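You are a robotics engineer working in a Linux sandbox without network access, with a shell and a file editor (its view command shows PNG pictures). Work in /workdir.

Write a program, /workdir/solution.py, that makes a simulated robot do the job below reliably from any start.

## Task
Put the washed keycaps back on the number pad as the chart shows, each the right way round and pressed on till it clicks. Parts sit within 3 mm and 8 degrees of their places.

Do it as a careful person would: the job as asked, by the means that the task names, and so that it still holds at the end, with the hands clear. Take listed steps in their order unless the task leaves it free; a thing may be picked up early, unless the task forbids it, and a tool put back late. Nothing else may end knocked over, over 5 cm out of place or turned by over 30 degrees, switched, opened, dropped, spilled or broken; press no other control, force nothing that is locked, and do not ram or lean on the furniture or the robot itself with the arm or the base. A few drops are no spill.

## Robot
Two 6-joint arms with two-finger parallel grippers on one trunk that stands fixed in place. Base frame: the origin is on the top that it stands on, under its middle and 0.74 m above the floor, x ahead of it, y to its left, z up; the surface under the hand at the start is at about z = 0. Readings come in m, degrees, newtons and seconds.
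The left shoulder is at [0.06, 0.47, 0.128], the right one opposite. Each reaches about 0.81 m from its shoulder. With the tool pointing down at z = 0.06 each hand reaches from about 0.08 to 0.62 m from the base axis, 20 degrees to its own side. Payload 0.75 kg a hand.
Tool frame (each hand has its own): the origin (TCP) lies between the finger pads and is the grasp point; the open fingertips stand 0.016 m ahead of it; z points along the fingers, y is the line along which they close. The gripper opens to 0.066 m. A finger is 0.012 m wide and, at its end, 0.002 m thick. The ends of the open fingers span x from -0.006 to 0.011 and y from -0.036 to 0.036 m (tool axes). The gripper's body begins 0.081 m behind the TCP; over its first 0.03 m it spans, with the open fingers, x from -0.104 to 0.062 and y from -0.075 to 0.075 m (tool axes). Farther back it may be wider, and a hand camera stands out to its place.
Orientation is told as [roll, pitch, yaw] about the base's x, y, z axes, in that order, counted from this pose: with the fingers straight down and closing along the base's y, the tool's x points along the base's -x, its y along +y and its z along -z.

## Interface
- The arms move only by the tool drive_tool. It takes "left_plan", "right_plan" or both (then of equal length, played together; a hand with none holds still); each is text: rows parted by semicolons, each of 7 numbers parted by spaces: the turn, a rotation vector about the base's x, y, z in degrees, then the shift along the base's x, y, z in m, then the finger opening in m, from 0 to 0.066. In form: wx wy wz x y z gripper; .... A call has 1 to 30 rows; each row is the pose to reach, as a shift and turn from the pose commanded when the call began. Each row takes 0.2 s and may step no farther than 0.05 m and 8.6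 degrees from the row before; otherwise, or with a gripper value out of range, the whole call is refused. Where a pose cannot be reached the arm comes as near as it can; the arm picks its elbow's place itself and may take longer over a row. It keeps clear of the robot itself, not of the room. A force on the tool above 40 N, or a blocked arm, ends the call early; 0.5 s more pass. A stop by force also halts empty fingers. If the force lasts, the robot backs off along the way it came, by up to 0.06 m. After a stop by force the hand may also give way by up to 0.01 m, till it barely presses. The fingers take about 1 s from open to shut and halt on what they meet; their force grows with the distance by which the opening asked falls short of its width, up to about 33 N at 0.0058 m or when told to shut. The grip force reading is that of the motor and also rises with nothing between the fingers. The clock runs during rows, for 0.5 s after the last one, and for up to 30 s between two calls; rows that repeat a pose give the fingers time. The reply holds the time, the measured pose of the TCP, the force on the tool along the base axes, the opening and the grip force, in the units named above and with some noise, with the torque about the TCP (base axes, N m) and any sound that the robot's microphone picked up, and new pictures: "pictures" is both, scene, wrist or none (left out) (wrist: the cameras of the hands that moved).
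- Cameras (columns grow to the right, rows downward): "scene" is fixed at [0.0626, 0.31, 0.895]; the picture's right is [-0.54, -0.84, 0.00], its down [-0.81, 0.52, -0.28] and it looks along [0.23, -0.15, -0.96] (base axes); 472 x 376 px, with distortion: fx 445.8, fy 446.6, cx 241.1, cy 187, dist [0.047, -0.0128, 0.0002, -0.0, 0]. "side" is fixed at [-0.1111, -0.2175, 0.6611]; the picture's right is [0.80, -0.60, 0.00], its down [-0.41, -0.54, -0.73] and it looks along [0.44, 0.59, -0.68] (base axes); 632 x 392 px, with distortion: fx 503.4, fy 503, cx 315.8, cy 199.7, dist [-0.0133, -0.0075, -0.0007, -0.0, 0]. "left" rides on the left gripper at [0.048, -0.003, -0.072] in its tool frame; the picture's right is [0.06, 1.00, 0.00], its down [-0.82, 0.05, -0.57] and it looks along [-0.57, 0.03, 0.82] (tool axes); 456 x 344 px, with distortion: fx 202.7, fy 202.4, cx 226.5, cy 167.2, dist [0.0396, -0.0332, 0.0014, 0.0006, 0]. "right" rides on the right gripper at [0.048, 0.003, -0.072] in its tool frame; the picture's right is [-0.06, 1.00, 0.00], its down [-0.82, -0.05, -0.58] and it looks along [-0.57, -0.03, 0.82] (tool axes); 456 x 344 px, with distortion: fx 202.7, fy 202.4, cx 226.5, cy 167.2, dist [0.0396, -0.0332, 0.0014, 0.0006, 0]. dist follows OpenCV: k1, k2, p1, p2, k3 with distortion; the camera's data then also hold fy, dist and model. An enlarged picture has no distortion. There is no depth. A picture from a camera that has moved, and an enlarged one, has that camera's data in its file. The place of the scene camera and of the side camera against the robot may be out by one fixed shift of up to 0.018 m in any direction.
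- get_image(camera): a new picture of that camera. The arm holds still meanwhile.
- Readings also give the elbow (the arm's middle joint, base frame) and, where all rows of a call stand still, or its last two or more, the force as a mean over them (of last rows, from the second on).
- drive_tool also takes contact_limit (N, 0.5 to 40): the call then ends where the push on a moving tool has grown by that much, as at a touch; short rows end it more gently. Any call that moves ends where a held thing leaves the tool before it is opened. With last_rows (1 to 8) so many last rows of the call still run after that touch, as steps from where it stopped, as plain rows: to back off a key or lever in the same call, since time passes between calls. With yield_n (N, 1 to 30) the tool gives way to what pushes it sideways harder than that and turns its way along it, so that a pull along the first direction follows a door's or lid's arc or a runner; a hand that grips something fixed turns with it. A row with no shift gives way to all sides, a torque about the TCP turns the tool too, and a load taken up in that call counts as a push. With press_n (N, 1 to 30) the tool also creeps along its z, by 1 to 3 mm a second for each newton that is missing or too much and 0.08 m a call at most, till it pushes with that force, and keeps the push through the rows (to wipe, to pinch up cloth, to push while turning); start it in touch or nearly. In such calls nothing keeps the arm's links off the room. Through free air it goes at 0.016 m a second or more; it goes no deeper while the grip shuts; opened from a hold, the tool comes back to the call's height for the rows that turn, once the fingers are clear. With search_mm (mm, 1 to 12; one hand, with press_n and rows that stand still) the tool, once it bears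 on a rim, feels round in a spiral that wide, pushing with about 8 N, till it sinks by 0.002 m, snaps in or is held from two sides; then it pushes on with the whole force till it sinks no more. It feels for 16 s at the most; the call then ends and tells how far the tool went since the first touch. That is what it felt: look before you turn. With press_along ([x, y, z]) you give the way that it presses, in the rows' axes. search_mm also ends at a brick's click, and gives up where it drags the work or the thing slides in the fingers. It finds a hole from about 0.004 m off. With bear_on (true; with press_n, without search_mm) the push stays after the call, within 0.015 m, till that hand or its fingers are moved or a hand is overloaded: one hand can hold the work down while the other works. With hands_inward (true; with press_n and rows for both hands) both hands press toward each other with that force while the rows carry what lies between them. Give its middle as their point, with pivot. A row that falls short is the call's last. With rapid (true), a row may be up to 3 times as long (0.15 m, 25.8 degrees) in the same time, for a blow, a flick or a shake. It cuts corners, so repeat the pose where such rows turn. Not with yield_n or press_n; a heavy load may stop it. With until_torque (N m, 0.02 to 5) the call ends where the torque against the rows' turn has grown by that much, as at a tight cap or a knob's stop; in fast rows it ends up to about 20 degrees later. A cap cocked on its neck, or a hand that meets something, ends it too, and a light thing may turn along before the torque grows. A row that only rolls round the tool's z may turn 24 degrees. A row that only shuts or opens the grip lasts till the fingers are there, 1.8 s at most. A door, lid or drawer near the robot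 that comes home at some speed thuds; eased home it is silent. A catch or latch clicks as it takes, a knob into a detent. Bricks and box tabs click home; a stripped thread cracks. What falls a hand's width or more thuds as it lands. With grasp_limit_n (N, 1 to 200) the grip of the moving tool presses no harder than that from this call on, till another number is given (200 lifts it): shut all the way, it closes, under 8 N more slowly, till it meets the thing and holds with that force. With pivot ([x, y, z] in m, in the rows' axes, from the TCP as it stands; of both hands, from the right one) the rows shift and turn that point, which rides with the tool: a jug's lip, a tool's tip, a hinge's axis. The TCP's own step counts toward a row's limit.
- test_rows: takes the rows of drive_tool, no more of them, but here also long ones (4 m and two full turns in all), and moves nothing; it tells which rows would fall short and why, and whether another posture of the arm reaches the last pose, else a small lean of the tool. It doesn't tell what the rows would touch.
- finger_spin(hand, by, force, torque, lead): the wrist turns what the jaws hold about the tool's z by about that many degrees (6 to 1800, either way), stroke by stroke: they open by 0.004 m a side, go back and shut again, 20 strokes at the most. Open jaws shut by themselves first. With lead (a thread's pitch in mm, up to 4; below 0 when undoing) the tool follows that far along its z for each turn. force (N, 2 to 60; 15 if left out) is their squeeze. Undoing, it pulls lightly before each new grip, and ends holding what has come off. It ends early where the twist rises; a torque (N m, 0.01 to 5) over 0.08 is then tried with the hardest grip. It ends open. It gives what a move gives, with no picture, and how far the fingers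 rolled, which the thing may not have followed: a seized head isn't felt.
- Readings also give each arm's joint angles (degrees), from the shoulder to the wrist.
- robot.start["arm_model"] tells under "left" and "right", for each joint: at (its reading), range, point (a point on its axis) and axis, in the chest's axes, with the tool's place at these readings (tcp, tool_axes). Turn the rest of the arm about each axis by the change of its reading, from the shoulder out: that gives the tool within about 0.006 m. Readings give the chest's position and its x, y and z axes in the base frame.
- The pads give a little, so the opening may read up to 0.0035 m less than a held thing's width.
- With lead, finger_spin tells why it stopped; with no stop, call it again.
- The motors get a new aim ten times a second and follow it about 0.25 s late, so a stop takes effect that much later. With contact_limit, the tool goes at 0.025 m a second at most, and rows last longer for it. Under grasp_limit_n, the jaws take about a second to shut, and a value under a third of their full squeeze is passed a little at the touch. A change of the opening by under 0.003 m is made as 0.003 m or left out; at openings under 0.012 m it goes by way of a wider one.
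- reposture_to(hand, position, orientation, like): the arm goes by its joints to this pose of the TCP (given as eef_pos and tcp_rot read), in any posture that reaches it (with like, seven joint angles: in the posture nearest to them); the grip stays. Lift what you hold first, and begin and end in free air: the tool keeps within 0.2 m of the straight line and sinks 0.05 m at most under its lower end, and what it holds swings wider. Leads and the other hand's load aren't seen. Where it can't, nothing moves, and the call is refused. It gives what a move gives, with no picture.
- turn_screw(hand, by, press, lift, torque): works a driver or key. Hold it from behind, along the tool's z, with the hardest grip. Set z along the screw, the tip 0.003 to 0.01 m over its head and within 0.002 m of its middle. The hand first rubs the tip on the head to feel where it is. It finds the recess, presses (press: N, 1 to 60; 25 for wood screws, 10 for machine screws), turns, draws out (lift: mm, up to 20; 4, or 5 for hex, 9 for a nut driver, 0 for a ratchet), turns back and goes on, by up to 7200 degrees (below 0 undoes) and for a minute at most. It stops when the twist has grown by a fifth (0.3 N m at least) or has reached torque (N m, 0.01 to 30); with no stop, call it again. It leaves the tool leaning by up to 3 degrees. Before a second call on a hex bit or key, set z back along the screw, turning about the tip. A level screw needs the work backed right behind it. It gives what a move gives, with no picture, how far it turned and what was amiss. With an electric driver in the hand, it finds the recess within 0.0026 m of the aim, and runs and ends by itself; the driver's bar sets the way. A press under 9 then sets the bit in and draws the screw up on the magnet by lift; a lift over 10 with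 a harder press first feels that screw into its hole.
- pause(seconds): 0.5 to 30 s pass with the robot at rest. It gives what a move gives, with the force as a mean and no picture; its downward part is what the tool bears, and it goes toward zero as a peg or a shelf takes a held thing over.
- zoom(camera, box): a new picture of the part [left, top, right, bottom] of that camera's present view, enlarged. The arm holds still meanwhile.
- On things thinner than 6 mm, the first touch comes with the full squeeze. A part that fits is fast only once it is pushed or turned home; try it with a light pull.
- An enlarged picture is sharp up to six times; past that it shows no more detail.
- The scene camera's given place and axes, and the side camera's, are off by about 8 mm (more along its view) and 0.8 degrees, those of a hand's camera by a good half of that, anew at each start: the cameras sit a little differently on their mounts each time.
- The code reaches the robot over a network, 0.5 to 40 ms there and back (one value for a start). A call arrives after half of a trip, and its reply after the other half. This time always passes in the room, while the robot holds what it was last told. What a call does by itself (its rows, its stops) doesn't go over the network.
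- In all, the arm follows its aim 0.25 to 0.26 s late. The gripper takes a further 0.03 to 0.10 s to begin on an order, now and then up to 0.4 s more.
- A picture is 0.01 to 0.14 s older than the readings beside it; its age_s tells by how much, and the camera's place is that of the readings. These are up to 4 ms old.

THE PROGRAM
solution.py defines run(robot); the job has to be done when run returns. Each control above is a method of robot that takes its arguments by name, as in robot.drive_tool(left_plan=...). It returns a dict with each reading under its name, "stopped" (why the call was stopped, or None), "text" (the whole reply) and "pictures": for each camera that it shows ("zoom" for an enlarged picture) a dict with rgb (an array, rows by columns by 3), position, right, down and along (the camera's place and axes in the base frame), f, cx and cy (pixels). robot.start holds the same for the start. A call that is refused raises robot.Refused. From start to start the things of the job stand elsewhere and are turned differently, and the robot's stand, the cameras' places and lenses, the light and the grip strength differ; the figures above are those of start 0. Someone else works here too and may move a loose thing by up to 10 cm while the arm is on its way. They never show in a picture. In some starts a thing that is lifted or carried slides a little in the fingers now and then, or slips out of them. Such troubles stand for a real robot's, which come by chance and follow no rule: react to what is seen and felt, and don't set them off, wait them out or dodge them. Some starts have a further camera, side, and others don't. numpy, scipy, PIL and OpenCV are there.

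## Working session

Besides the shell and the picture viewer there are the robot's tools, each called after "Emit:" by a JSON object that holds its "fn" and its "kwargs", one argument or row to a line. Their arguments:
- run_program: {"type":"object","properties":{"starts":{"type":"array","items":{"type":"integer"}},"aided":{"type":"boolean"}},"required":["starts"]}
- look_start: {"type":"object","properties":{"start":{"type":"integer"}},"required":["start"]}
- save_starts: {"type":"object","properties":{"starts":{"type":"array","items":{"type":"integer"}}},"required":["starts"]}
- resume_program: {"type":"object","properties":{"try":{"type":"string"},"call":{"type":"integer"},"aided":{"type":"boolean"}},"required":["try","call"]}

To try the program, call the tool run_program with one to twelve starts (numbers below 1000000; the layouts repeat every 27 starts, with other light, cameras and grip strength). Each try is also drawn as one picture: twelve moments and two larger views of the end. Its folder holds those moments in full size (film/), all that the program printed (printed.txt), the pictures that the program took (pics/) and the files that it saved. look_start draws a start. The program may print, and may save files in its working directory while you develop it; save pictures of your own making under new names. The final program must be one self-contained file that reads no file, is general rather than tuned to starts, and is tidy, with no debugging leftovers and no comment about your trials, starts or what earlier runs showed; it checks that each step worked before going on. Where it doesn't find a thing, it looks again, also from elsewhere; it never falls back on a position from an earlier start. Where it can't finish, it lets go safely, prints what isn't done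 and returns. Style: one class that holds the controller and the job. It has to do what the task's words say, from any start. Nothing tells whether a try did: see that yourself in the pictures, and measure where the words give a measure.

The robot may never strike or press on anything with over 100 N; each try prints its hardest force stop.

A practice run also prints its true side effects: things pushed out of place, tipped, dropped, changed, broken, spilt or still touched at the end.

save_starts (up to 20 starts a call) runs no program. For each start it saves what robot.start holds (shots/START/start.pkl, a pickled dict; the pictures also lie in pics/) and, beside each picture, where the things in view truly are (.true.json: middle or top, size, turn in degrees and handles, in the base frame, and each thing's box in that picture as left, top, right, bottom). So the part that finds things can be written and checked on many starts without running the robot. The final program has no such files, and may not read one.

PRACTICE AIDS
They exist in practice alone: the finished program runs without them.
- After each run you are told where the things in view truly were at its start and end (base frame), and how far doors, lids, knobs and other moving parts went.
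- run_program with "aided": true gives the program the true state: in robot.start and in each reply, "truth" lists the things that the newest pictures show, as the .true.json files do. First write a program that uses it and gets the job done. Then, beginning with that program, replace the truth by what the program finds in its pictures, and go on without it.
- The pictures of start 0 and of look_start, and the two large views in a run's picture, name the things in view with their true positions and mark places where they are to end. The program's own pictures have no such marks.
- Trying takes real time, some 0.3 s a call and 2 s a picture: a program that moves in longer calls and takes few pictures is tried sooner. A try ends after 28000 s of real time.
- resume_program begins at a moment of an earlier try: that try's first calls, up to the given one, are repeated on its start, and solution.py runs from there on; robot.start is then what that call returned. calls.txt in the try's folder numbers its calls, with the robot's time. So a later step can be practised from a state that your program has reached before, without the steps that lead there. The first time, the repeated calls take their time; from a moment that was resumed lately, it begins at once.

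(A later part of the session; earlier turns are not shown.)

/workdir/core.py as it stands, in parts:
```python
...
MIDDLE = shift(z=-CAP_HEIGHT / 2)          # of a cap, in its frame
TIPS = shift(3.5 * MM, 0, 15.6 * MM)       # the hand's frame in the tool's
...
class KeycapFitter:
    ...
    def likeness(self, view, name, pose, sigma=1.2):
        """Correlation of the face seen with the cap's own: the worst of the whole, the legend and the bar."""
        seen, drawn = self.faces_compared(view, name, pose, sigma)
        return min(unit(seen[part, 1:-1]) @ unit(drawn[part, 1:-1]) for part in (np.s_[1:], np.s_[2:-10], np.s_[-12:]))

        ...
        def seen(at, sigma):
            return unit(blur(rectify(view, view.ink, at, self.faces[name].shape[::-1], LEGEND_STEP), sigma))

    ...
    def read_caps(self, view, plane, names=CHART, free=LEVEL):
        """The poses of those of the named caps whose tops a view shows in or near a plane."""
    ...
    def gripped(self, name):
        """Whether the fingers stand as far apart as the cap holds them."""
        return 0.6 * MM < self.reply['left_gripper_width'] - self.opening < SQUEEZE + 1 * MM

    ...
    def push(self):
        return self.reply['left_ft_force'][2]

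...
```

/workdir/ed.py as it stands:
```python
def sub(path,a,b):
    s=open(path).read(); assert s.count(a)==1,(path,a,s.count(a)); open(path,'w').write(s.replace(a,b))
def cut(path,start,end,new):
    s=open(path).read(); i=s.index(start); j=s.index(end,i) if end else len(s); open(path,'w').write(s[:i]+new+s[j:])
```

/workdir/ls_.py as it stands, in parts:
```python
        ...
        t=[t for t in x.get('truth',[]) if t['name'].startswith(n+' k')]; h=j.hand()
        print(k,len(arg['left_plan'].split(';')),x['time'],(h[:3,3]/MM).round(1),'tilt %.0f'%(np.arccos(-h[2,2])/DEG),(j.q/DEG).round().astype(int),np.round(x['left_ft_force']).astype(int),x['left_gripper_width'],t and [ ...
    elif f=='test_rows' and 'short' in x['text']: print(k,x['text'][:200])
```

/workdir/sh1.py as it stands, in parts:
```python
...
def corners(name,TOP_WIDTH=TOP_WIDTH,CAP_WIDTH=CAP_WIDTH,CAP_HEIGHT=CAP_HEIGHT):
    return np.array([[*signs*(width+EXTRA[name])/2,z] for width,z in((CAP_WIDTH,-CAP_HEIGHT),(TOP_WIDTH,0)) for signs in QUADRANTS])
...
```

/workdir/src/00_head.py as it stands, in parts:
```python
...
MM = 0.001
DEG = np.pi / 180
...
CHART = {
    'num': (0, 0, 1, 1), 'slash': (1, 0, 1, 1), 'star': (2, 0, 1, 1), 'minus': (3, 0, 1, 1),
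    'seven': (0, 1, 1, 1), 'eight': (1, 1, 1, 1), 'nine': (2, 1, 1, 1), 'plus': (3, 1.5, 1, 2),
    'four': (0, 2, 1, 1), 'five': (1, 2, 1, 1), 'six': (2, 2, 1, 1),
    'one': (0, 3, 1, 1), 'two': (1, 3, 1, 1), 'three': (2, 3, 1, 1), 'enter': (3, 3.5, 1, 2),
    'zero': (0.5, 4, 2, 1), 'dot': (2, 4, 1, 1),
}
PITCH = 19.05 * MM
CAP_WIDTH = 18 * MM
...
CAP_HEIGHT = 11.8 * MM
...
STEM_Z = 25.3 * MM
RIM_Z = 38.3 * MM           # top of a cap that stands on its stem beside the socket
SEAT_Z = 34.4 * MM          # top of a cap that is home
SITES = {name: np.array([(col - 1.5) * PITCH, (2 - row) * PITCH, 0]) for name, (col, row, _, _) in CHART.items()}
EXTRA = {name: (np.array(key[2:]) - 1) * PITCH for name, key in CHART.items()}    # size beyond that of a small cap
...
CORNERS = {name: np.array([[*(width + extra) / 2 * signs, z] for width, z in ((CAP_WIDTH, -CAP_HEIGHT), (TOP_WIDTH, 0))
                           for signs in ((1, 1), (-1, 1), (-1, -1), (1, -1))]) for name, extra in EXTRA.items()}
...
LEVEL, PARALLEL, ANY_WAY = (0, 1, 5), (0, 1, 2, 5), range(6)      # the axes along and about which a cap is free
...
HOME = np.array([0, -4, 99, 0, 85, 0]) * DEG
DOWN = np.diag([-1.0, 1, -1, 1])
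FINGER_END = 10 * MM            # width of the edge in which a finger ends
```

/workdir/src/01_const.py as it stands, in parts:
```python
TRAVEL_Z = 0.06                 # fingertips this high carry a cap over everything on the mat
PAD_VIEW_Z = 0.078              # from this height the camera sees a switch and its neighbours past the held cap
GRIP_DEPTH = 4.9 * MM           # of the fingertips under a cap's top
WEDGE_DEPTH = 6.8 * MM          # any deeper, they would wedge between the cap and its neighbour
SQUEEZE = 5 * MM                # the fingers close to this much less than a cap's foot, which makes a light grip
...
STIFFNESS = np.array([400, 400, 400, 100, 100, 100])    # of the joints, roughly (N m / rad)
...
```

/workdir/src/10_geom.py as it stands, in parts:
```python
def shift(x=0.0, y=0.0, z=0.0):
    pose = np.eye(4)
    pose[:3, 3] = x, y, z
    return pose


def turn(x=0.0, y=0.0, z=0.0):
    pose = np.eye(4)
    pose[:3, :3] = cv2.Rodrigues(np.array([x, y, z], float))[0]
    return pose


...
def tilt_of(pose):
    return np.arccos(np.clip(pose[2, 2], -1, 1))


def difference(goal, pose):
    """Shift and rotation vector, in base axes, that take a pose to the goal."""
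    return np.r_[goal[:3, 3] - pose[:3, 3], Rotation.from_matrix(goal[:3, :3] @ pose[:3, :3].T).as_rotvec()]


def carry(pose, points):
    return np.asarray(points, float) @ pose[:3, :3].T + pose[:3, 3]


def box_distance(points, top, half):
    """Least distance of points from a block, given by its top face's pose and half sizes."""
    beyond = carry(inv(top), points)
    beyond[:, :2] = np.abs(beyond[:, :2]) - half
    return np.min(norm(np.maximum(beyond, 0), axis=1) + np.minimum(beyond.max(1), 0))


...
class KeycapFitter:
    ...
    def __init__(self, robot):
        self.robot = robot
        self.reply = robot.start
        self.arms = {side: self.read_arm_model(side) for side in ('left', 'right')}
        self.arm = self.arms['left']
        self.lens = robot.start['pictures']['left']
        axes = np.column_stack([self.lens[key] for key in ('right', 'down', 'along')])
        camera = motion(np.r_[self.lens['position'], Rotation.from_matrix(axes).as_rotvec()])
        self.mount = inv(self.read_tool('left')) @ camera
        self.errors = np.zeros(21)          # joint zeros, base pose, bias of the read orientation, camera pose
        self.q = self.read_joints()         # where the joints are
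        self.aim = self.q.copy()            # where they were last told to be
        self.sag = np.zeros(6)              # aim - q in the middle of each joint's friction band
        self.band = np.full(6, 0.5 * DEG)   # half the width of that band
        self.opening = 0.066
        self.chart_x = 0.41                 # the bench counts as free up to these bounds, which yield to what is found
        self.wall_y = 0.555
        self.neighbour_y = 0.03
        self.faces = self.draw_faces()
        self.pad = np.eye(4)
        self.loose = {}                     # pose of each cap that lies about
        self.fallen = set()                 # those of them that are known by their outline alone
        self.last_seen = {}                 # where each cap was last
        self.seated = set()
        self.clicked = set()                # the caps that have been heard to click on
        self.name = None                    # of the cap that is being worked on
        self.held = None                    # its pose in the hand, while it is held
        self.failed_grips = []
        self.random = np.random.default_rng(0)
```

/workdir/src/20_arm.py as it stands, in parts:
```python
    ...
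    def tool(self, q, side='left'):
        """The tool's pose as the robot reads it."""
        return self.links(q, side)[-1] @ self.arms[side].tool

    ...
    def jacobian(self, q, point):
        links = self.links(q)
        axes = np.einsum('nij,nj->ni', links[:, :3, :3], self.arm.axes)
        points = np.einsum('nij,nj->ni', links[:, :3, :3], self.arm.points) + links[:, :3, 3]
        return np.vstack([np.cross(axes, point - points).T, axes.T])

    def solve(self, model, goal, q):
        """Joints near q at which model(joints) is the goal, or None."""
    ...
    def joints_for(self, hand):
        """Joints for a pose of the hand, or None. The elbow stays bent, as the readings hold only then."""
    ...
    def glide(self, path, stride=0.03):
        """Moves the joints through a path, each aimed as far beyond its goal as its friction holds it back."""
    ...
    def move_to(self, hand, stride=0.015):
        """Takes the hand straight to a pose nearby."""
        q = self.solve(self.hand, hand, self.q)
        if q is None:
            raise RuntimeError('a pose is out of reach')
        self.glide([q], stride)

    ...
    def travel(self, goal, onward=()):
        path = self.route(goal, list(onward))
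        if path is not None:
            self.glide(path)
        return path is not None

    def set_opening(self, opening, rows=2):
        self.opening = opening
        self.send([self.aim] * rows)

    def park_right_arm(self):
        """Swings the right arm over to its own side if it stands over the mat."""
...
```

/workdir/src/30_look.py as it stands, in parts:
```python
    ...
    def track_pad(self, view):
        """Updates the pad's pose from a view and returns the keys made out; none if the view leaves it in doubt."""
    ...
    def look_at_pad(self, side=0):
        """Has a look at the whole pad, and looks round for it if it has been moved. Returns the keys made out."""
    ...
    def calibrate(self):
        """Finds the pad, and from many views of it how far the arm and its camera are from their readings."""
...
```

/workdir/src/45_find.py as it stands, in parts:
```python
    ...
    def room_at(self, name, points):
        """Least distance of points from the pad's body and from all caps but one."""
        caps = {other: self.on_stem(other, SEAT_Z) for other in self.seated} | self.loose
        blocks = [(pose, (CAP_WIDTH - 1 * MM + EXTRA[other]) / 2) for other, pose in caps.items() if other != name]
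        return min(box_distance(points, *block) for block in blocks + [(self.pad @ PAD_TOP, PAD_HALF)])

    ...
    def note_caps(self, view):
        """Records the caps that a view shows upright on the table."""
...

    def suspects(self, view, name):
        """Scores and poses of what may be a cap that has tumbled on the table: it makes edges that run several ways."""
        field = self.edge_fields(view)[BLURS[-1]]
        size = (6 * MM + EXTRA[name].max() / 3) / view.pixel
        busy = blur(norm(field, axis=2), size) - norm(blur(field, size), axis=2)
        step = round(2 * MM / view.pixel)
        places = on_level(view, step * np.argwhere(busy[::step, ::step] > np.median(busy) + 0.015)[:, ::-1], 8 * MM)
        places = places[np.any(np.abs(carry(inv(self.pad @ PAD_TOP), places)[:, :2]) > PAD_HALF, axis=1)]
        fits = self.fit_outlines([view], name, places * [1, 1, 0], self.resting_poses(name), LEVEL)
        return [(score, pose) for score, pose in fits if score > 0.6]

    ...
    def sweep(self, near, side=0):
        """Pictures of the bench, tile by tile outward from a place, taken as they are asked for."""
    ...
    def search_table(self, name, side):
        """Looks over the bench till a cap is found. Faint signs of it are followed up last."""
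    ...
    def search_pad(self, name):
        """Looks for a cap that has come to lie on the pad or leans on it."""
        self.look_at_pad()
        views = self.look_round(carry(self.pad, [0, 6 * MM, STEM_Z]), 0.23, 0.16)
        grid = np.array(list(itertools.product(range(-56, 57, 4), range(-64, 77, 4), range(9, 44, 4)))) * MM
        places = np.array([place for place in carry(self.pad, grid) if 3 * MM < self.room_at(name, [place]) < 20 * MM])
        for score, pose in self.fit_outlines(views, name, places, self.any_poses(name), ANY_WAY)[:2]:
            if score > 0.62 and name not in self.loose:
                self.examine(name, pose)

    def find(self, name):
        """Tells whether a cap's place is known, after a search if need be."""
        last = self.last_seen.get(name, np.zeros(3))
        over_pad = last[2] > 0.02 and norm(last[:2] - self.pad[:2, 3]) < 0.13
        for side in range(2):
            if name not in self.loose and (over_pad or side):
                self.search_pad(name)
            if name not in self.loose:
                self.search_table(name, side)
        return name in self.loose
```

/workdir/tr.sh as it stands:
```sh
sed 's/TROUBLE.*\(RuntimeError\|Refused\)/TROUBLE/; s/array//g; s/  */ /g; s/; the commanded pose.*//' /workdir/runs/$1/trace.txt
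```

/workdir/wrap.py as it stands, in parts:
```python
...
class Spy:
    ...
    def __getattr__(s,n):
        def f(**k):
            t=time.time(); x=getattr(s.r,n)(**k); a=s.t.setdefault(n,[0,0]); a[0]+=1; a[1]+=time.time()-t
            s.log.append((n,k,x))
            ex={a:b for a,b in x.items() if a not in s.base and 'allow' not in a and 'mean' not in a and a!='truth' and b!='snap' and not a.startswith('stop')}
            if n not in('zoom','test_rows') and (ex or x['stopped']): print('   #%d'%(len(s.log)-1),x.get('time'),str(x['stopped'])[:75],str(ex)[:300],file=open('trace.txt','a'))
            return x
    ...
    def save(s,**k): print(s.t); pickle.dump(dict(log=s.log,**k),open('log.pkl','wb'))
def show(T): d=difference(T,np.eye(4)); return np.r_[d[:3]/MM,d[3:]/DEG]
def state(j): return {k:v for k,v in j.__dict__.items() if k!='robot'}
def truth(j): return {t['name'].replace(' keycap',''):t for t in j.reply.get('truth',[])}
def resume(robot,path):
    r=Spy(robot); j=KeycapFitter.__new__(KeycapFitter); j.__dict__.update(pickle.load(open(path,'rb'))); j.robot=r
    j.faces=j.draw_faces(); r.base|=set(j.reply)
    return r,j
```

```bash
cd /workdir && cat > src/50_job.py <<'E'

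    # ------------------------------------------------------------------ picking up

    def on_stem(self, name, height=RIM_Z):
        return self.pad @ shift(*SITES[name]) @ shift(z=height)

    @staticmethod
    def backed_off(hand, height=None):
        """The hand drawn back along its fingers to a height, or else till the camera has a view of the place."""
        height = height or max(TRAVEL_Z, hand[2, 3] + 45 * MM)
        return hand @ shift(z=(height - hand[2, 3]) / hand[2, 2])

    @staticmethod
    def width_across(name, grip):
        """Width of a cap's foot along the line on which the fingers close."""
        return CAP_WIDTH + EXTRA[name][np.abs(grip[:2, 1]).argmax()]

    def finger_room(self, name, hand, opening):
        """Least distance of the fingers from the table, the pad, its switches and the other caps."""
        fingers = carry(hand, [[x * (FINGER_END / 2 + 0.2 * back), y * (opening / 2 + 1.3 * MM + 0.15 * back), -back]
                               for x in (-1, 0, 1) for y in (-1, 1) for back in np.array([0, 5, 12, 25]) * MM])
        switches = [box_distance(fingers, self.on_stem(key, STEM_Z - 1.5 * MM), 6 * MM) for key in CHART]
        return min(self.room_at(name, fingers), *switches, fingers[:, 2].min() + 1 * MM)

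    def beside_neighbour(self, name, grip):
        """Whether a finger that holds a cap so comes between it and a seated one."""
        return self.finger_room(name, self.on_stem(name, SEAT_Z) @ grip, self.width_across(name, grip)) < 1.5 * MM

    def would_wedge(self, name):
        grip = inv(self.held)
        return FINGER_END / 2 * abs(grip[2, 0]) - grip[2, 3] > WEDGE_DEPTH and self.beside_neighbour(name, grip)

    def awkwardness(self, hand):
        """How ill a pose of the hand and the way down to it suit the arm: 0 at best, infinite if they are not possible."""
        postures = [self.joints_for(pose) for pose in (hand, self.backed_off(hand))]
        if any(q is None for q in postures):
            return np.inf
        room = min(map(self.clearance, postures))
        stretch = max(0, 50 * DEG - postures[0][2]) / (8 * DEG)
        return max(0, 15 * MM - room) / (3 * MM) + stretch if room > -3 * MM else np.inf

    def hands_round(self, name, depth):
        """Poses of the hand with two opposite walls of a loose cap between the fingers' lowest corners."""
        middle = self.loose[name] @ MIDDLE
        for side, lean in itertools.product(np.arange(0, 360, 90) * DEG, np.arange(-40, 41, 10) * DEG):
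            x, y, z = (middle @ turn(z=side))[:3, 1]
            corner = FINGER_END / 2 * np.sin(lean)
            if abs(z) < 0.72:
                across = shift(*middle[:3, 3]) @ turn(z=np.arctan2(-x, y)) @ turn(x=np.clip(z, -25 * DEG, 25 * DEG))
                yield across @ shift(-corner, 0, abs(corner) + CAP_HEIGHT / 2 - depth) @ turn(y=lean) @ DOWN

    def grips(self, name):
        """The ways to take a cap, the best first: the hand's pose in the cap's frame, and the fingers' opening."""
        cap, fallen, rated = self.loose[name], name in self.fallen, []
        for extra in (0, 4 * MM) if fallen else (0,):
            for hand in self.hands_round(name, GRIP_DEPTH + extra):
                grip, cost = inv(cap) @ hand, self.awkwardness(hand)
                if cost == np.inf:
                    continue
                cost += tilt_of(grip @ DOWN) / (10 * DEG) + abs(self.joints_for(hand)[5] - self.q[5]) / 5
                cost += 1.5 * sum(norm(difference(hand, tried) * [10, 10, 10, 1, 1, 1]) < 0.2 for tried in self.tried)
                if fallen:
                    cost += tilt_of(grip @ DOWN) / (10 * DEG) + 10 * abs(hand[2, 1]) + 20 * abs(grip[2, 1]) - 400 * extra
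                else:
                    cost += min(self.awkwardness(self.on_stem(name) @ grip), 10) + self.beside_neighbour(name, grip)
                width = self.width_across(name, grip)
                for play in (8 * MM, 3 * MM) if tilt_of(cap) > 15 * DEG or extra else (8 * MM, 3 * MM, -1 * MM):
                    tight = max(0, 3 * MM - self.finger_room(name, hand, width + play))
                    rated.append((cost + width / PITCH + (1.5 * tight - 0.4 * play) / MM, grip, width + play))
        return [entry[1:] for entry in sorted(rated, key=lambda entry: entry[0])]

    def hover(self, hand):
        """Goes to stand over a pose of the hand, if the arm can get there and go on down to it."""
        above, below = self.joints_for(self.backed_off(hand)), self.joints_for(hand @ shift(z=3 * MM))
        return above is not None and below is not None and self.travel(above, [below])

    def check_place(self, name, span):
        """Looks at a loose cap from where the hand is: it must lie about as it was last seen."""
        before = self.loose.pop(name)
        view = self.snap(before[:3, 3], span)
        if name in self.fallen:
            shifts = np.array(list(itertools.product(range(-6, 7, 2), range(-6, 7, 2), [0]))) * MM
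            fits = self.fit_outlines([view], name, shifts, [before @ MIDDLE], LEVEL)
            self.loose.update({name: pose for score, pose in fits[:1] if score > 0.5})
        else:
            self.note_caps(view)
        moved = difference(self.loose[name], before) if name in self.loose else np.ones(6)
        if norm(moved[:3]) > 8 * MM or norm(moved[3:]) > 10 * DEG:
            raise RuntimeError('it is no longer where it was seen')

    def pick_up(self, name):
        for grip, opening in self.grips(name):
            self.opening = opening
            if self.hover(self.loose[name] @ grip):
                break
        else:
            raise RuntimeError('the arm cannot get at it')
        self.tried.append(self.loose[name] @ grip)
        self.check_place(name, 0.07)
        self.move_to(shift(z=(20 if name in self.fallen else 12) * MM) @ self.loose[name] @ grip)
        self.check_place(name, 0.05)
        if norm(self.descend(self.loose[name] @ grip)) > 4 * MM:
            raise RuntimeError('the hand does not get down to it')
        self.set_opening(self.width_across(name, grip) - SQUEEZE)
        self.held = inv(self.hand()) @ self.loose[name]
        self.held[1, 3] = 0
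        if not self.gripping() or name not in self.fallen and self.would_wedge(name):
            self.let_go(opening)
            raise RuntimeError('the fingers did not get a good hold of it')
        del self.loose[name]
        self.clicked.discard(name)
        self.rise()

    def descend(self, goal):
        """Lowers the hand to a pose right under it, and returns by how much it is missed."""
        miss = (self.hand() - goal)[:3, 3]
        for _ in range(3):
            if miss[2] > 5 * MM:
                miss = self.lower(goal, 3.5 * MM if norm(miss[:2]) < 2.5 * MM else miss[2] - 2 * MM, 0.8)
        for _ in range(4):
            if miss[2] > 0.9 * MM and self.push() < 15:
                miss = self.lower(goal, 0.3 * MM)
        return miss

    def gripping(self):
        """Whether something of a cap's width keeps the fingers from closing."""
        return 0.5 * MM < self.reply['left_gripper_width'] - self.opening < SQUEEZE + 1.5 * MM

    def check_grip(self):
        if not self.gripping():
            raise RuntimeError('it slipped out of the fingers')

    def measure_held(self, name):
        """Sees how the cap sits in the fingers. A legend tells little about tilt, so it must show one plainly."""
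        self.check_grip()
        expected = self.hand() @ self.held
        view = self.snap(expected[:3, 3], 0.028 + EXTRA[name].max())
        poses = [self.read_caps(view, expected, [name], free).get(name) for free in (PARALLEL, ANY_WAY)]
        scores = [0 if pose is None else self.likeness(view, name, pose) for pose in poses]
        if not any(scores):
            raise RuntimeError('it is not seen in the fingers')
        self.held = inv(self.hand()) @ poses[int(scores[1] > scores[0] + 0.02)]

    def let_go(self, opening):
        self.held = None
        self.set_opening(opening)

    def rise(self):
        """Lifts the hand clear: straight up at first, then back along its fingers."""
        hand = self.hand()
        if hand[2, 3] < TRAVEL_Z - 6 * MM:
            lifted = shift(z=12 * MM) @ hand
            poses = [lifted, self.backed_off(lifted, max(TRAVEL_Z, lifted[2, 3]))]
            path = [self.solve(self.hand, pose, self.q) for pose in poses]
            self.glide([q for q in path if q is not None], 0.02)

    # ------------------------------------------------------------------ putting down

    def free_places(self):
        """Places on the table where the hand works with ease, those with the most room first."""
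        def room(place):
            return min(self.room_at(None, [place]), self.chart_x - 0.08 - place[0], place[1] - self.neighbour_y - 0.06)

        places = [self.arm.points[1] * [1, 1, 0] + reach * np.array([np.cos(angle), -np.sin(angle), 0])
                  for reach in np.arange(0.26, 0.41, 0.02) for angle in np.arange(11, 84, 4) * DEG]
        return sorted(places, key=room, reverse=True)

    def put_down(self, name):
        """Stands the held cap on a free place, as nearly upright as the hand can lean."""
        rated, places = [], self.free_places()[:18:3]
        for place, yaw, lean in itertools.product(places, np.arange(0, 360, 30) * DEG, np.arange(-50, 51, 10) * DEG):
            hand = turn(z=yaw) @ turn(y=lean) @ DOWN
            cap = hand @ self.held
            lowest = min(carry(cap, CORNERS[name])[:, 2].min(), -FINGER_END / 2 * abs(np.sin(lean)) - 1 * MM)
            hand[:3, 3] = place - [*(cap @ MIDDLE)[:2, 3], lowest - 0.7 * MM]
            crowded = max(0, 25 * MM + EXTRA[name].max() / 2 - self.room_at(name, [place]))
            rated.append((tilt_of(cap) / (5 * DEG) + abs(lean) / (20 * DEG) + crowded / (2 * MM), hand))
        best = min(cost for cost, _ in rated)
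        rated = [(cost + self.awkwardness(hand), hand) for cost, hand in rated if cost < best + 5]
        for cost, goal in sorted(rated, key=lambda entry: entry[0]):
            if cost < np.inf and self.hover(goal):
                self.move_to(shift(z=12 * MM) @ goal)
                self.descend(goal)
                cap = self.hand() @ self.held
                self.let_go(self.opening + SQUEEZE + 8 * MM)
                self.last_seen[name] = cap[:3, 3] * [1, 1, 0]
                return self.rise()
        raise RuntimeError('there is no place to put it down')

    # ------------------------------------------------------------------ seating

    def bring_to_stem(self, name):
        """Carries the held cap to just over its stem, with an eye on the keys round it."""
        for _ in range(3):
            self.check_grip()
            before = self.on_stem(name)
            if not self.hover(before @ inv(self.held)):
                raise RuntimeError('it cannot be set on as it is held')
            self.check_grip()
            found = self.track_pad(self.snap(carry(self.pad, SITES[name] * 0.7 + [0, 0, SEAT_Z]), 0.075))
            if found and norm(difference(self.on_stem(name), before)[:3]) < 8 * MM:
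                break
            self.look_at_pad()
        else:
            raise RuntimeError('its switch is not made out')
        for _ in range(3):
            self.move_to(self.on_stem(name, RIM_Z + 15 * MM) @ inv(self.held))
            self.measure_held(name)
            miss = difference(self.on_stem(name), self.hand() @ self.held)
            if norm(miss[:2]) < 4 * MM and norm(miss[3:]) < 3 * DEG:
                break

    def push(self):
        return self.reply['left_ft_force'][2]

    def slip_on(self, name):
        """Lowers the held cap between its neighbours till the stem is in its socket, and tells whether it is."""
        goal = self.on_stem(name) @ inv(self.held)
        miss = (self.hand() - goal)[:3, 3]
        for gap in (11.5, 10.5, 9.5):
            if norm(miss[:2]) > 1.5 * MM:
                miss = self.lower(goal, gap * MM, 0.8)
        self.lower(goal, 6.5 * MM, 0.8)
        free = min(self.push(), 3)
        for gap in (2.8, 1.6, 0.8):
            if self.push() > free + 4.5:
                return False
            if norm(self.lower(goal, gap * MM)[:2]) < 0.9 * MM:
                break
        miss = self.lower(goal, -2.4 * MM, 0.5)
        for _ in range(5):
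            if miss[2] < -1.2 * MM or self.push() > free + 10:
                break
            miss = self.lower(goal, miss[2] + (-1 if self.push() < free + 4 else 0.5) * MM)
        return miss[2] < -1.2 * MM or name in self.clicked

    def press(self, name):
        """Presses straight down, harder and harder till the cap clicks, and eases off again."""
        rest = self.aim
        yielding = -self.jacobian(self.q, carry(self.tool(self.q), TIPS[:3, 3]))[2] / STIFFNESS
        for force in (22, 27, 31, 31):
            if name not in self.clicked:
                self.nudge(yielding * np.clip(force - self.push(), 0, 20), 3)
        self.nudge(rest - self.aim)

    def seen_on_stem(self, name, view):
        """Tells whether a view shows a cap on its own stem, the right way round, and records it if so."""
        top = self.on_stem(name, SEAT_Z + 1 * MM)
        pose = self.read_caps(view, top, [name], PARALLEL).get(name)
        if pose is None or np.any(np.abs(difference(pose, top)) > [5 * MM] * 3 + [8 * DEG] * 3):
            return False
        self.fallen.discard(name)
        if name in self.clicked:
            self.seated.add(name)
        else:
            self.loose[name] = top
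        return True

    def leave_on_stem(self, name):
        """Lifts the fingers off a cap and sees that it stays behind. If they stick, they are rocked free."""
        hand, width = self.hand(), self.width_across(name, inv(self.held))
        self.let_go(max(self.reply['left_gripper_width'] + (1.6 if name in self.clicked else 3.2) * MM, width - 1 * MM))
        for rocking in ((), (8, -8), (12, -12)):
            for lean in rocking:
                self.move_to(shift(z=3 * MM) @ hand @ turn(y=lean * DEG))
            self.move_to(shift(z=14 * MM) @ hand)
            if self.seen_on_stem(name, self.snap(self.on_stem(name)[:3, 3], 0.04 + EXTRA[name].max())):
                return
        raise RuntimeError('it is not seen to stay on its stem')

    def seat(self, name):
        """Sets the held cap on its stem and presses it home."""
        for _ in range(3):
            self.bring_to_stem(name)
            if self.slip_on(name):
                self.opening -= SQUEEZE
                self.press(name)
                return self.leave_on_stem(name)
            self.rise()
        raise RuntimeError('its socket does not find the stem')

    def press_top(self, name):
        """Presses with the fingertips on a cap that stands on its stem. If it will not click, it is to come off again."""
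        hands = [self.loose[name] @ turn(z=yaw * DEG) @ turn(y=lean * DEG) @ DOWN
                 for lean in (0, 15, -15, 30, -30) for yaw in range(0, 360, 45)]
        hands.sort(key=lambda hand: self.awkwardness(hand) + tilt_of(hand @ DOWN) / (10 * DEG))
        self.opening = 5 * MM
        goal = next((hand for hand in hands if self.hover(hand)), None)
        self.fallen.add(name)
        if goal is not None:
            self.move_to(shift(z=12 * MM) @ goal)
            self.descend(goal)
            self.press(name)
            self.rise()
        if name not in self.clicked:
            raise RuntimeError('it does not click on')
        self.set_opening(30 * MM)
        self.seen_on_stem(name, self.snap(self.loose.pop(name)[:3, 3], 0.04 + EXTRA[name].max()))

    def inspect(self):
        """Looks the pad over, from several sides if need be. A cap that is not seen in its place counts as missing."""
        unseen = set(self.seated)
        for side in (0, 1, 1):
            if unseen:
                unseen -= set(self.look_at_pad(side))
        self.seated -= unseen

    # ------------------------------------------------------------------ the job

    def free_hand(self):
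        """Gets the hand empty and clear, however the last step has ended."""
        if self.held is not None and self.name in self.clicked:
            self.leave_on_stem(self.name)
        if self.held is not None and not self.gripping():
            self.let_go(self.reply['left_gripper_width'] + 3.2 * MM)
        self.rise()
        if self.held is not None:
            self.put_down(self.name)

    def advance(self, name):
        """Takes a cap one step nearer to its seat, and tells whether there was such a step to take."""
        self.free_hand()
        self.name = name
        if name in self.seated or not self.find(name):
            return False
        if name in self.fallen:
            self.pick_up(name)
            self.put_down(name)
        elif self.loose[name][2, 3] > STEM_Z:
            self.press_top(name)
        else:
            self.pick_up(name)
            self.seat(name)
        return True

    def fit(self, name):
        for _ in range(12):
            try:
                if not self.advance(name):
                    return
            except (RuntimeError, self.robot.Refused) as trouble:
                print(f'Cap "{name}" needs another try: {trouble}')

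    def survey(self):
        for _ in self.sweep(self.pad[:3, 3]):
            if len(self.loose) == len(CHART):
                break

    def work(self):
        self.park_right_arm()
        self.calibrate()
        self.survey()
        for _ in range(3):
            for name in ORDER:
                self.fit(name)
            self.inspect()
            if len(self.seated) == len(CHART):
                break

    def withdraw(self):
        self.free_hand()
        self.travel(HOME + [45 * DEG, 0, 0, 0, 0, 0])

    def run(self):
        for stage in (self.work, self.withdraw):
            try:
                stage()
            except (RuntimeError, self.robot.Refused) as trouble:
                print(f'The work cannot go on: {trouble}')
        missing = [name for name in CHART if name not in self.seated]
        print('Not pressed on: ' + ', '.join(missing) if missing else 'All caps are pressed on.')
E
python3 - <<'E'
from ed import *
cut('src/01_const.py','PAD_VIEW_Z','GRIP_DEPTH','')
sub('src/00_head.py',"PITCH = 19.05","ORDER = sorted(CHART, key=lambda name: CHART[name][1] + CHART[name][3] / 2)     # no cap has to go in between two others\nPITCH = 19.05")
sub('src/45_find.py',"""        grid = np.array(list(itertools.product(range(-56""","""        if any(self.seen_on_stem(name, view) for view in views):
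            return
        grid = np.array(list(itertools.product(range(-56""")
cut('src/45_find.py',"    def find(self",None,'''    def find(self, name):
        """Tells whether a cap is known to lie loose, after a search if need be."""
        last = self.last_seen.get(name, np.zeros(3))
        over_pad = last[2] > 0.02 and norm(last[:2] - self.pad[:2, 3]) < 0.13
        for side in range(2):
            if name not in {*self.loose, *self.seated} and (over_pad or side):
                self.search_pad(name)
            if name not in {*self.loose, *self.seated}:
                self.search_table(name, side)
        return name in self.loose
''')
E
cat > tracer.py <<'E'
from wrap import *
import traceback
class Traced(KeycapFitter):
    V=[]; steps=[]
    def say(s,*a): print('#%d %.0fs'%(len(s.robot.log)-1,s.reply['time']),s.name,*a,file=open('trace.txt','a'))
    def tr(s):
        t=truth(s).get(s.name); return '' if t is None else 'TRUE %s %d %d'%((np.array(t['centre'])/MM).astype(int),t['yaw'],t['tilt'])
    def snap(s,*a,**k):
        v=super().snap(*a,**k); s.robot.log[-1][2].pop('pictures',None)
        s.V.append((f'#{len(s.robot.log)-1} {s.name} '+sys._getframe(1).f_code.co_name,SimpleNamespace(**{**vars(v),'rgb':v.rgb.astype(np.uint8),'ink':None}))); return v
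    def lower(s,goal,gap,*a):
        m=super().lower(goal,gap,*a); s.steps.append('%.1f:(%.1f %.1f %.1f)%.0fN'%(gap/MM,*m/MM,s.push())); return m
    def flush(s): x=list(s.steps); s.steps.clear(); return x
    def pick_up(s,name):
        s.flush(); super().pick_up(name); s.say('picked',*s.flush(),'w',s.reply['left_gripper_width'],'held',*s.grip())
    def grip(s):
        g=inv(s.held); k=round(np.arctan2(-g[0,1],g[1,1])/np.pi*2); return show(turn(z=-k*np.pi/2)@g@DOWN).round(1),k,'d%.1f'%((FINGER_END/2*abs(g[2,0])-g[2,3])/MM)
    def measure_held(s,name): super().measure_held(name); s.say('   held',*s.grip(),'pad',show(s.pad)[[0,1,5]].round(1))
    def slip_on(s,name): s.flush(); r=super().slip_on(name); s.say('   slip',r,*s.flush()); return r
    def nudge(s,*a):
        super().nudge(*a)
        if sys._getframe(1).f_code.co_name=='press': s.steps.append('%.1f%s'%(s.hand()[2,3]/MM,np.round(s.reply['left_ft_force']).astype(int)))
    def press(s,name): super().press(name); s.say('   press' if s.held is not None else '   TOP',name in s.clicked,*s.flush())
    def seen_on_stem(s,name,view):
        r=super().seen_on_stem(name,view)
        if not r and sys._getframe(1).f_code.co_name!='<genexpr>': s.say('NOT ON STEM',s.tr())
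        return r
    def put_down(s,name): s.flush(); h=s.held; super().put_down(name); s.say('PUT',(s.last_seen[name]/MM).round(),'tilt %.0f'%(tilt_of(s.hand()@h)/DEG),*s.flush(),s.tr())
    def fit_outlines(s,views,*a):
        f=super().fit_outlines(views,*a); who=sys._getframe(1).f_code.co_name
        if who!='suspects' or (f and f[0][0]>.75): s.say('OUTLINE',who,len(views),*['%.2f %s t%.0f'%(c,((p@MIDDLE)[:3,3]/MM).round().astype(int),tilt_of(p)/DEG) for c,p in f[:2]])
        return f
    def find(s,name):
        known=name in s.loose
        if not known: s.say('SEARCH from',(s.last_seen.get(name,np.zeros(3))/MM).round(),s.tr())
        r=super().find(name)
        if not known: s.say('FOUND',r,r and (s.loose[name][:3,3]/MM).round(),name in s.fallen,s.tr())
        return r
    def survey(s): super().survey(); s.say(len(s.loose),'found')
    def advance(s,name):
        if name not in s.seated: s.keep()
        try: return super().advance(name)
        except (RuntimeError,s.robot.Refused) as e: s.say('TROUBLE',str(e)[:70],*s.flush(),s.tr()); raise
    def keep(s): pickle.dump({k:v for k,v in state(s).items() if k not in('faces',)},open(f'state{len(s.robot.log)-1}.pkl','wb'))
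def resume_traced(robot,path):
    r,j=resume(robot,path); j.__class__=Traced; return r,j
E
sh build.sh
cat > solution.py <<'E'
import sys; sys.path.insert(0,'/workdir')
from tracer import *
def run(robot):
    r,j=resume_traced(robot,'/workdir/runs/021_start7/state%d.pkl'%93)
    j.fallen=set(); j.last_seen={}; j.clicked=set(); j.name=None; j.tried=[]; j.random=np.random.default_rng(0)
    try:
        for n in ['eight','four']: j.fit(n)
        for n,z,dx in(('five',.07,.01),('plus',.07,-.01),('six',.08,.02)):
            j.name=n
            try:
                j.pick_up(n); j.hover(j.on_stem('five')@inv(j.held)); j.move_to(shift(z=z-j.hand()[2,3])@j.hand())
                j.opening=.026; j.held=None; j.move_to(shift(dx,.01,.005)@j.hand())
            except RuntimeError as e: print(e)
            j.fit(n)
    finally: r.save(V=j.V)
E
```

```text
(no output)
```

Emit:
{"fn": "resume_program", "kwargs": {
  "try": "021_start7",
  "call": 93,
  "aided": true
}}

```text
start 7: the program ran to its end; ended at 493 s after 315 calls; force stops 0; side effects: none; picture: runs/035_start7/film.png
truly, at the start (base frame, m): number pad middle [0.255, 0.25, 0.011], turned -90.0 degrees; num keycap middle [0.043, 0.339, 0.006], turned 140.0 degrees; slash keycap middle [0.23, 0.342, 0.006], turned -108.0 degrees; star keycap middle [0.317, 0.159, 0.006], turned -126.0 degrees; minus keycap middle [0.046, 0.242, 0.006], turned 3.0 degrees; seven keycap middle [0.074, 0.176, 0.006], turned 107.0 degrees; eight keycap middle [0.164, 0.282, 0.006], turned 10.0 degrees; nine keycap middle [0.176, 0.41, 0.006], turned -101.0 degrees; plus keycap middle [0.402, 0.201, 0.006], turned 118.0 degrees; four keycap middle [0.222, 0.482, 0.006], turned -109.0 degrees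; five keycap middle [0.288, 0.1, 0.006], turned -7.0 degrees; six keycap middle [0.249, 0.174, 0.006], turned 155.0 degrees; one keycap middle [0.393, 0.269, 0.006], turned -14.0 degrees; two keycap middle [0.066, 0.038, 0.006], turned -100.0 degrees; three keycap middle [0.093, 0.254, 0.006], turned -130.0 degrees; enter keycap middle [0.36, 0.352, 0.006], turned -156.0 degrees
truly, at the end (base frame, m): number pad middle [0.254, 0.253, 0.011], turned -89.0 degrees; num keycap middle [0.043, 0.339, 0.006], turned 140.0 degrees; slash keycap middle [0.23, 0.342, 0.006], turned -108.0 degrees; star keycap middle [0.317, 0.159, 0.006], turned -126.0 degrees; minus keycap middle [0.046, 0.242, 0.006], turned 3.0 degrees; seven keycap middle [0.074, 0.176, 0.006], turned 107.0 degrees; eight keycap middle [0.267, 0.263, 0.029], turned -89.0 degrees; nine keycap middle [0.176, 0.41, 0.006], turned -101.0 degrees; plus keycap middle [0.258, 0.224, 0.029], turned -89.0 degrees; four keycap middle [0.247, 0.281, 0.029], turned -90.0 degrees; five keycap middle [0.248, 0.262, 0.029], turned -88.0 degrees; six keycap middle [0.248, 0.243, 0.029], turned -89.0 degrees; one keycap middle [0.393, 0.269, 0.006], turned -14.0 degrees; two keycap middle [0.066, 0.038, 0.006], turned -100.0 degrees; three keycap middle [0.093, 0.254, 0.006], turned -130.0 degrees; enter keycap middle [0.36, 0.352, 0.006], turned -156.0 degrees
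{'test_rows': [52, 35.411463022232056], 'drive_tool': [196, 319.11982583999634], 'zoom': [67, 55.16208219528198]}
```

```bash
cd /workdir; sh tr.sh 035_start7 | cut -c1-200
```

```text
#10 102s eight picked 3.5:(-2.1 0.7 3.1)2N 0.3:(-0.7 1.2 0.8)2N w 0.0145 held [-2.4 0. -2.7 0.1 20.2 0.1] 0 d4.5
#15 108s eight held [-2.1 0.1 -2.5 0.4 20.2 -1.6] 0 d4.3 pad [249.9 249.2 -89.8]
#19 113s eight slip True 11.5:(0.2 1.1 10.4)1N 6.5:(0.3 0.8 6.6)2N 2.8:(0.3 0.6 3.6)2N -2.4:(0.4 -0.4 -2.5)2N
#21 116s eight press True 31.3[-1 1 18] 31.4[-2 1 7]
#34 133s four picked 3.5:(-0.2 0.8 2.8)1N 0.3:(-0.4 1.2 0.2)-0N w 0.0145 held [-3.6 -0. -2.3 -0.3 30. 0.1] 1 d4.8
#39 138s four held [-3.5 -0.1 -1.9 -0.2 30. -0.2] 1 d4.4 pad [249.9 249.6 -89.9]
#44 144s four slip True 11.5:(-0.2 -1.8 12.6)-0N 10.5:(-0.7 -0.8 11.4)-0N 6.5:(-0.3 -0.5 9.2)1N 2.8:(-0.3 -0.0 4.3)1N -2.4:(1.4 -0.6 -1.9)1N
#46 146s four press True 32.0[ 0 1 17] 32.3[ 1 -3 0]
#59 162s five picked 3.5:(-1.0 -0.6 3.6)2N 0.3:(-0.7 0.1 0.0)2N w 0.0152 held [-2. -0. -5.3 -0.1 10.4 -0.1] 0 d6.2
#63 169s five SEARCH from [250. 248. 71.] TRUE [236 249 27] 5 134
#78 180s five OUTLINE search_pad 4 0.82 [237 248 26] t132
#90 197s five OUTLINE examine 4 0.71 [237 248 26] t132 0.30 [238 254 32] t13
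#90 197s five FOUND True [236. 244. 23.] True TRUE [236 249 27] 5 134
#93 201s five OUTLINE check_place 1 0.78 [237 248 26] t132
#95 203s five OUTLINE check_place 1 0.78 [238 248 26] t132
#100 210s five picked 3.5:(1.2 -0.2 9.7)2N 3.5:(0.2 0.8 1.1)1N 0.3:(0.1 0.9 0.8)1N w 0.0172 held [ -0.7 -0.1 -12.2 -0.1 -95. 0.7] -2 d17.2
#108 227s five PUT [148. 161. 0.] tilt 55 3.5:(1.0 -0.9 3.3)1N 0.3:(0.9 0.2 0.8)2N TRUE [136 162 6] 87 0
#108 227s five SEARCH from [148. 161. 0.] TRUE [136 162 6] 87 0
#111 230s five FOUND True [137. 162. 12.] False TRUE [136 162 6] 87 0
#120 242s five picked 3.5:(1.4 3.0 2.9)1N 0.3:(0.7 3.4 -1.1)2N w 0.0149 held [ 1.3 0.1 -5.6 0.5 -9.9 0. ] -1 d6.5
#126 250s five held [ 0.2 -0.2 -4.9 0.6 -9.9 0.5] -1 d5.7 pad [249.7 249.2 -90. ]
#134 259s five slip True 11.5:(-1.6 -0.9 11.7)2N 10.5:(-1.1 -1.1 11.3)1N 9.5:(-0.6 1.2 8.1)2N 6.5:(0.7 1.2 5.8)1N 2.8:(1.8 -0.3 3.6)2N 1.6:(1.4 0.0 1.9)1N 0.8:(0.7 -0.3 0.6)0N -2.4:(0.1 0.2 -1.9)2N
#137 263s five press True 29.7[ 3 -4 14] 28.7[ 3 -3 21] 28.8[ 3 -2 1]
#152 281s plus picked 12.0:(0.4 -3.3 11.9)1N 9.9:(-2.0 0.8 8.6)1N 3.5:(-1.3 0.2 3.9)1N 0.3:(-0.7 -0.1 -0.4)2N w 0.0149 held [ 0.2 -0. -5.5 -0.1 0. -0.1] 1 d5.5
#157 290s plus SEARCH from [249. 257. 70.] TRUE [247 257 41] -89 0
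#172 302s plus OUTLINE search_pad 4 0.79 [247 257 40] t2
#184 324s plus OUTLINE examine 4 0.69 [248 257 40] t2 0.43 [249 256 36] t162
#184 324s plus FOUND True [247. 257. 46.] True TRUE [247 257 41] -89 0
#187 328s plus OUTLINE check_place 1 0.65 [247 256 40] t2
#189 330s plus OUTLINE check_place 1 0.60 [248 257 40] t2
#193 336s plus picked 3.5:(-1.4 0.1 3.1)2N 0.3:(-1.0 -0.1 0.5)1N w 0.0162 held [-2. -0. -7.8 -0.2 12.1 -0. ] -1 d8.8
#200 348s plus PUT [140. 162. 0.] tilt 2 3.5:(-1.8 0.5 1.8)0N 0.3:(-2.1 1.4 -0.0)2N TRUE [139 162 6] -90 0
#200 348s plus SEARCH from [140. 162. 0.] TRUE [139 162 6] -90 0
#203 351s plus FOUND True [141. 163. 12.] False TRUE [139 162 6] -90 0
#214 367s plus picked 3.5:(0.0 0.7 3.4)1N 0.3:(-0.3 0.3 1.1)2N 0.3:(-0.8 0.8 -0.2)1N w 0.0149 held [ 0.4 0. -4.9 0.1 0.2 -0.1] -1 d4.9
#219 372s plus held [ 0.3 -0.1 -4.5 0.1 0.2 0.1] -1 d4.5 pad [248.5 252.5 -88.5]
#222 376s plus slip True 6.5:(0.4 0.6 4.9)2N 2.8:(0.6 -0.0 3.9)2N -2.4:(0.1 -0.9 -2.3)2N
#225 379s plus press True 30.2[ 0 0 15] 29.1[ 2 -2 20] 29.2[ 3 -2 4]
#238 395s six picked 3.5:(-0.2 -0.2 3.1)2N 0.3:(-0.1 0.4 -1.4)1N w 0.0152 held [ 0.3 0. -6.5 -0. -0.1 0.3] 0 d6.5
#242 403s six SEARCH from [248. 262. 79.] TRUE [247 259 41] -92 0
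#257 414s six OUTLINE search_pad 4 0.79 [248 258 41] t1 0.49 [269 261 41] t102
#269 431s six OUTLINE examine 4 0.67 [248 258 41] t3
#269 431s six FOUND True [248. 258. 47.] True TRUE [247 259 41] -92 0
#272 434s six OUTLINE check_place 1 0.70 [248 258 41] t3
#274 436s six OUTLINE check_place 1 0.72 [248 258 41] t3
#278 442s six picked 3.5:(-2.4 -0.2 2.7)2N 0.3:(-1.4 0.3 -0.6)2N w 0.0165 held [ 0. -0. -9.7 -0.1 -0.6 0.1] -1 d9.7
#286 457s six PUT [200. 140. 0.] tilt 2 11.3:(1.0 -1.7 10.4)1N 3.5:(-0.1 1.8 4.0)2N 0.3:(-0.3 1.6 0.1)4N TRUE [199 140 6] 0 0
#286 457s six SEARCH from [200. 140. 0.] TRUE [199 140 6] 0 0
#289 460s six FOUND True [200. 140. 12.] False TRUE [199 140 6] 0 0
#299 473s six picked 16.1:(-1.3 -0.7 15.8)0N 3.5:(0.3 0.1 3.6)2N 0.3:(-0.2 1.2 -0.9)1N w 0.0149 held [ 0.1 0. -5.8 0.1 -0. 0. ] 0 d5.8
#304 479s six held [ 0.3 -0.2 -6. 0.1 -0. -0.3] 0 d6.0 pad [248.9 252. -88.2]
#308 484s six slip True 11.5:(-1.0 -0.4 10.9)1N 6.5:(0.0 0.7 7.3)1N 2.8:(-0.6 -0.3 3.1)2N -2.4:(0.1 -0.6 -2.8)4N
#311 488s six press True 29.1[ 0 -1 15] 27.9[ 1 -2 23] 28.2[0 0 1]
```

```bash
cd /workdir && ls && cat build.sh && wc -l src/* && cat full.py
```

```text
__pycache__
a1.py
a10.py
a11.py
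a12.py
a2.py
a3.py
a4.py
a5.py
a6.py
a7.py
a8.py
a9.py
at1.pkl
at1.py
at2.py
at3.py
at4.py
at5.py
atlas.npy
build.sh
cal1.pkl
core.py
d1.py
d2.py
d3.py
dev.py
drop.py
ds1.pkl
ds1.py
ed.py
ev1.py
ev2.py
ev3.py
exp.py
full.py
lag.pkl
lag.py
layouts.pkl
ls_.py
mm.py
mont.py
off.py
pics
recal.py
rep5.pkl
rep6.pkl
rep7.pkl
runs
sh1.py
sh2.py
sh3.py
shots
solution.py
src
src_v1
start0
stiff.py
t1.py
t2.py
t3.py
tr.sh
tracer.py
tumble.py
vv.py
wrap.py
cd /workdir; cat src/*.py > core.py; python3 -c "import core"
   58 src/00_head.py
   16 src/01_const.py
   39 src/02_legends.py
  121 src/10_geom.py
  222 src/20_arm.py
  206 src/30_look.py
   97 src/40_caps.py
  193 src/45_find.py
  371 src/50_job.py
    4 src/99_tail.py
 1327 total
import sys; sys.path.insert(0,'/workdir')
from tracer import *
def run(robot):
    r=Spy(robot); j=Traced(r)
    try: j.run()
    finally: r.save(V=j.V)
```

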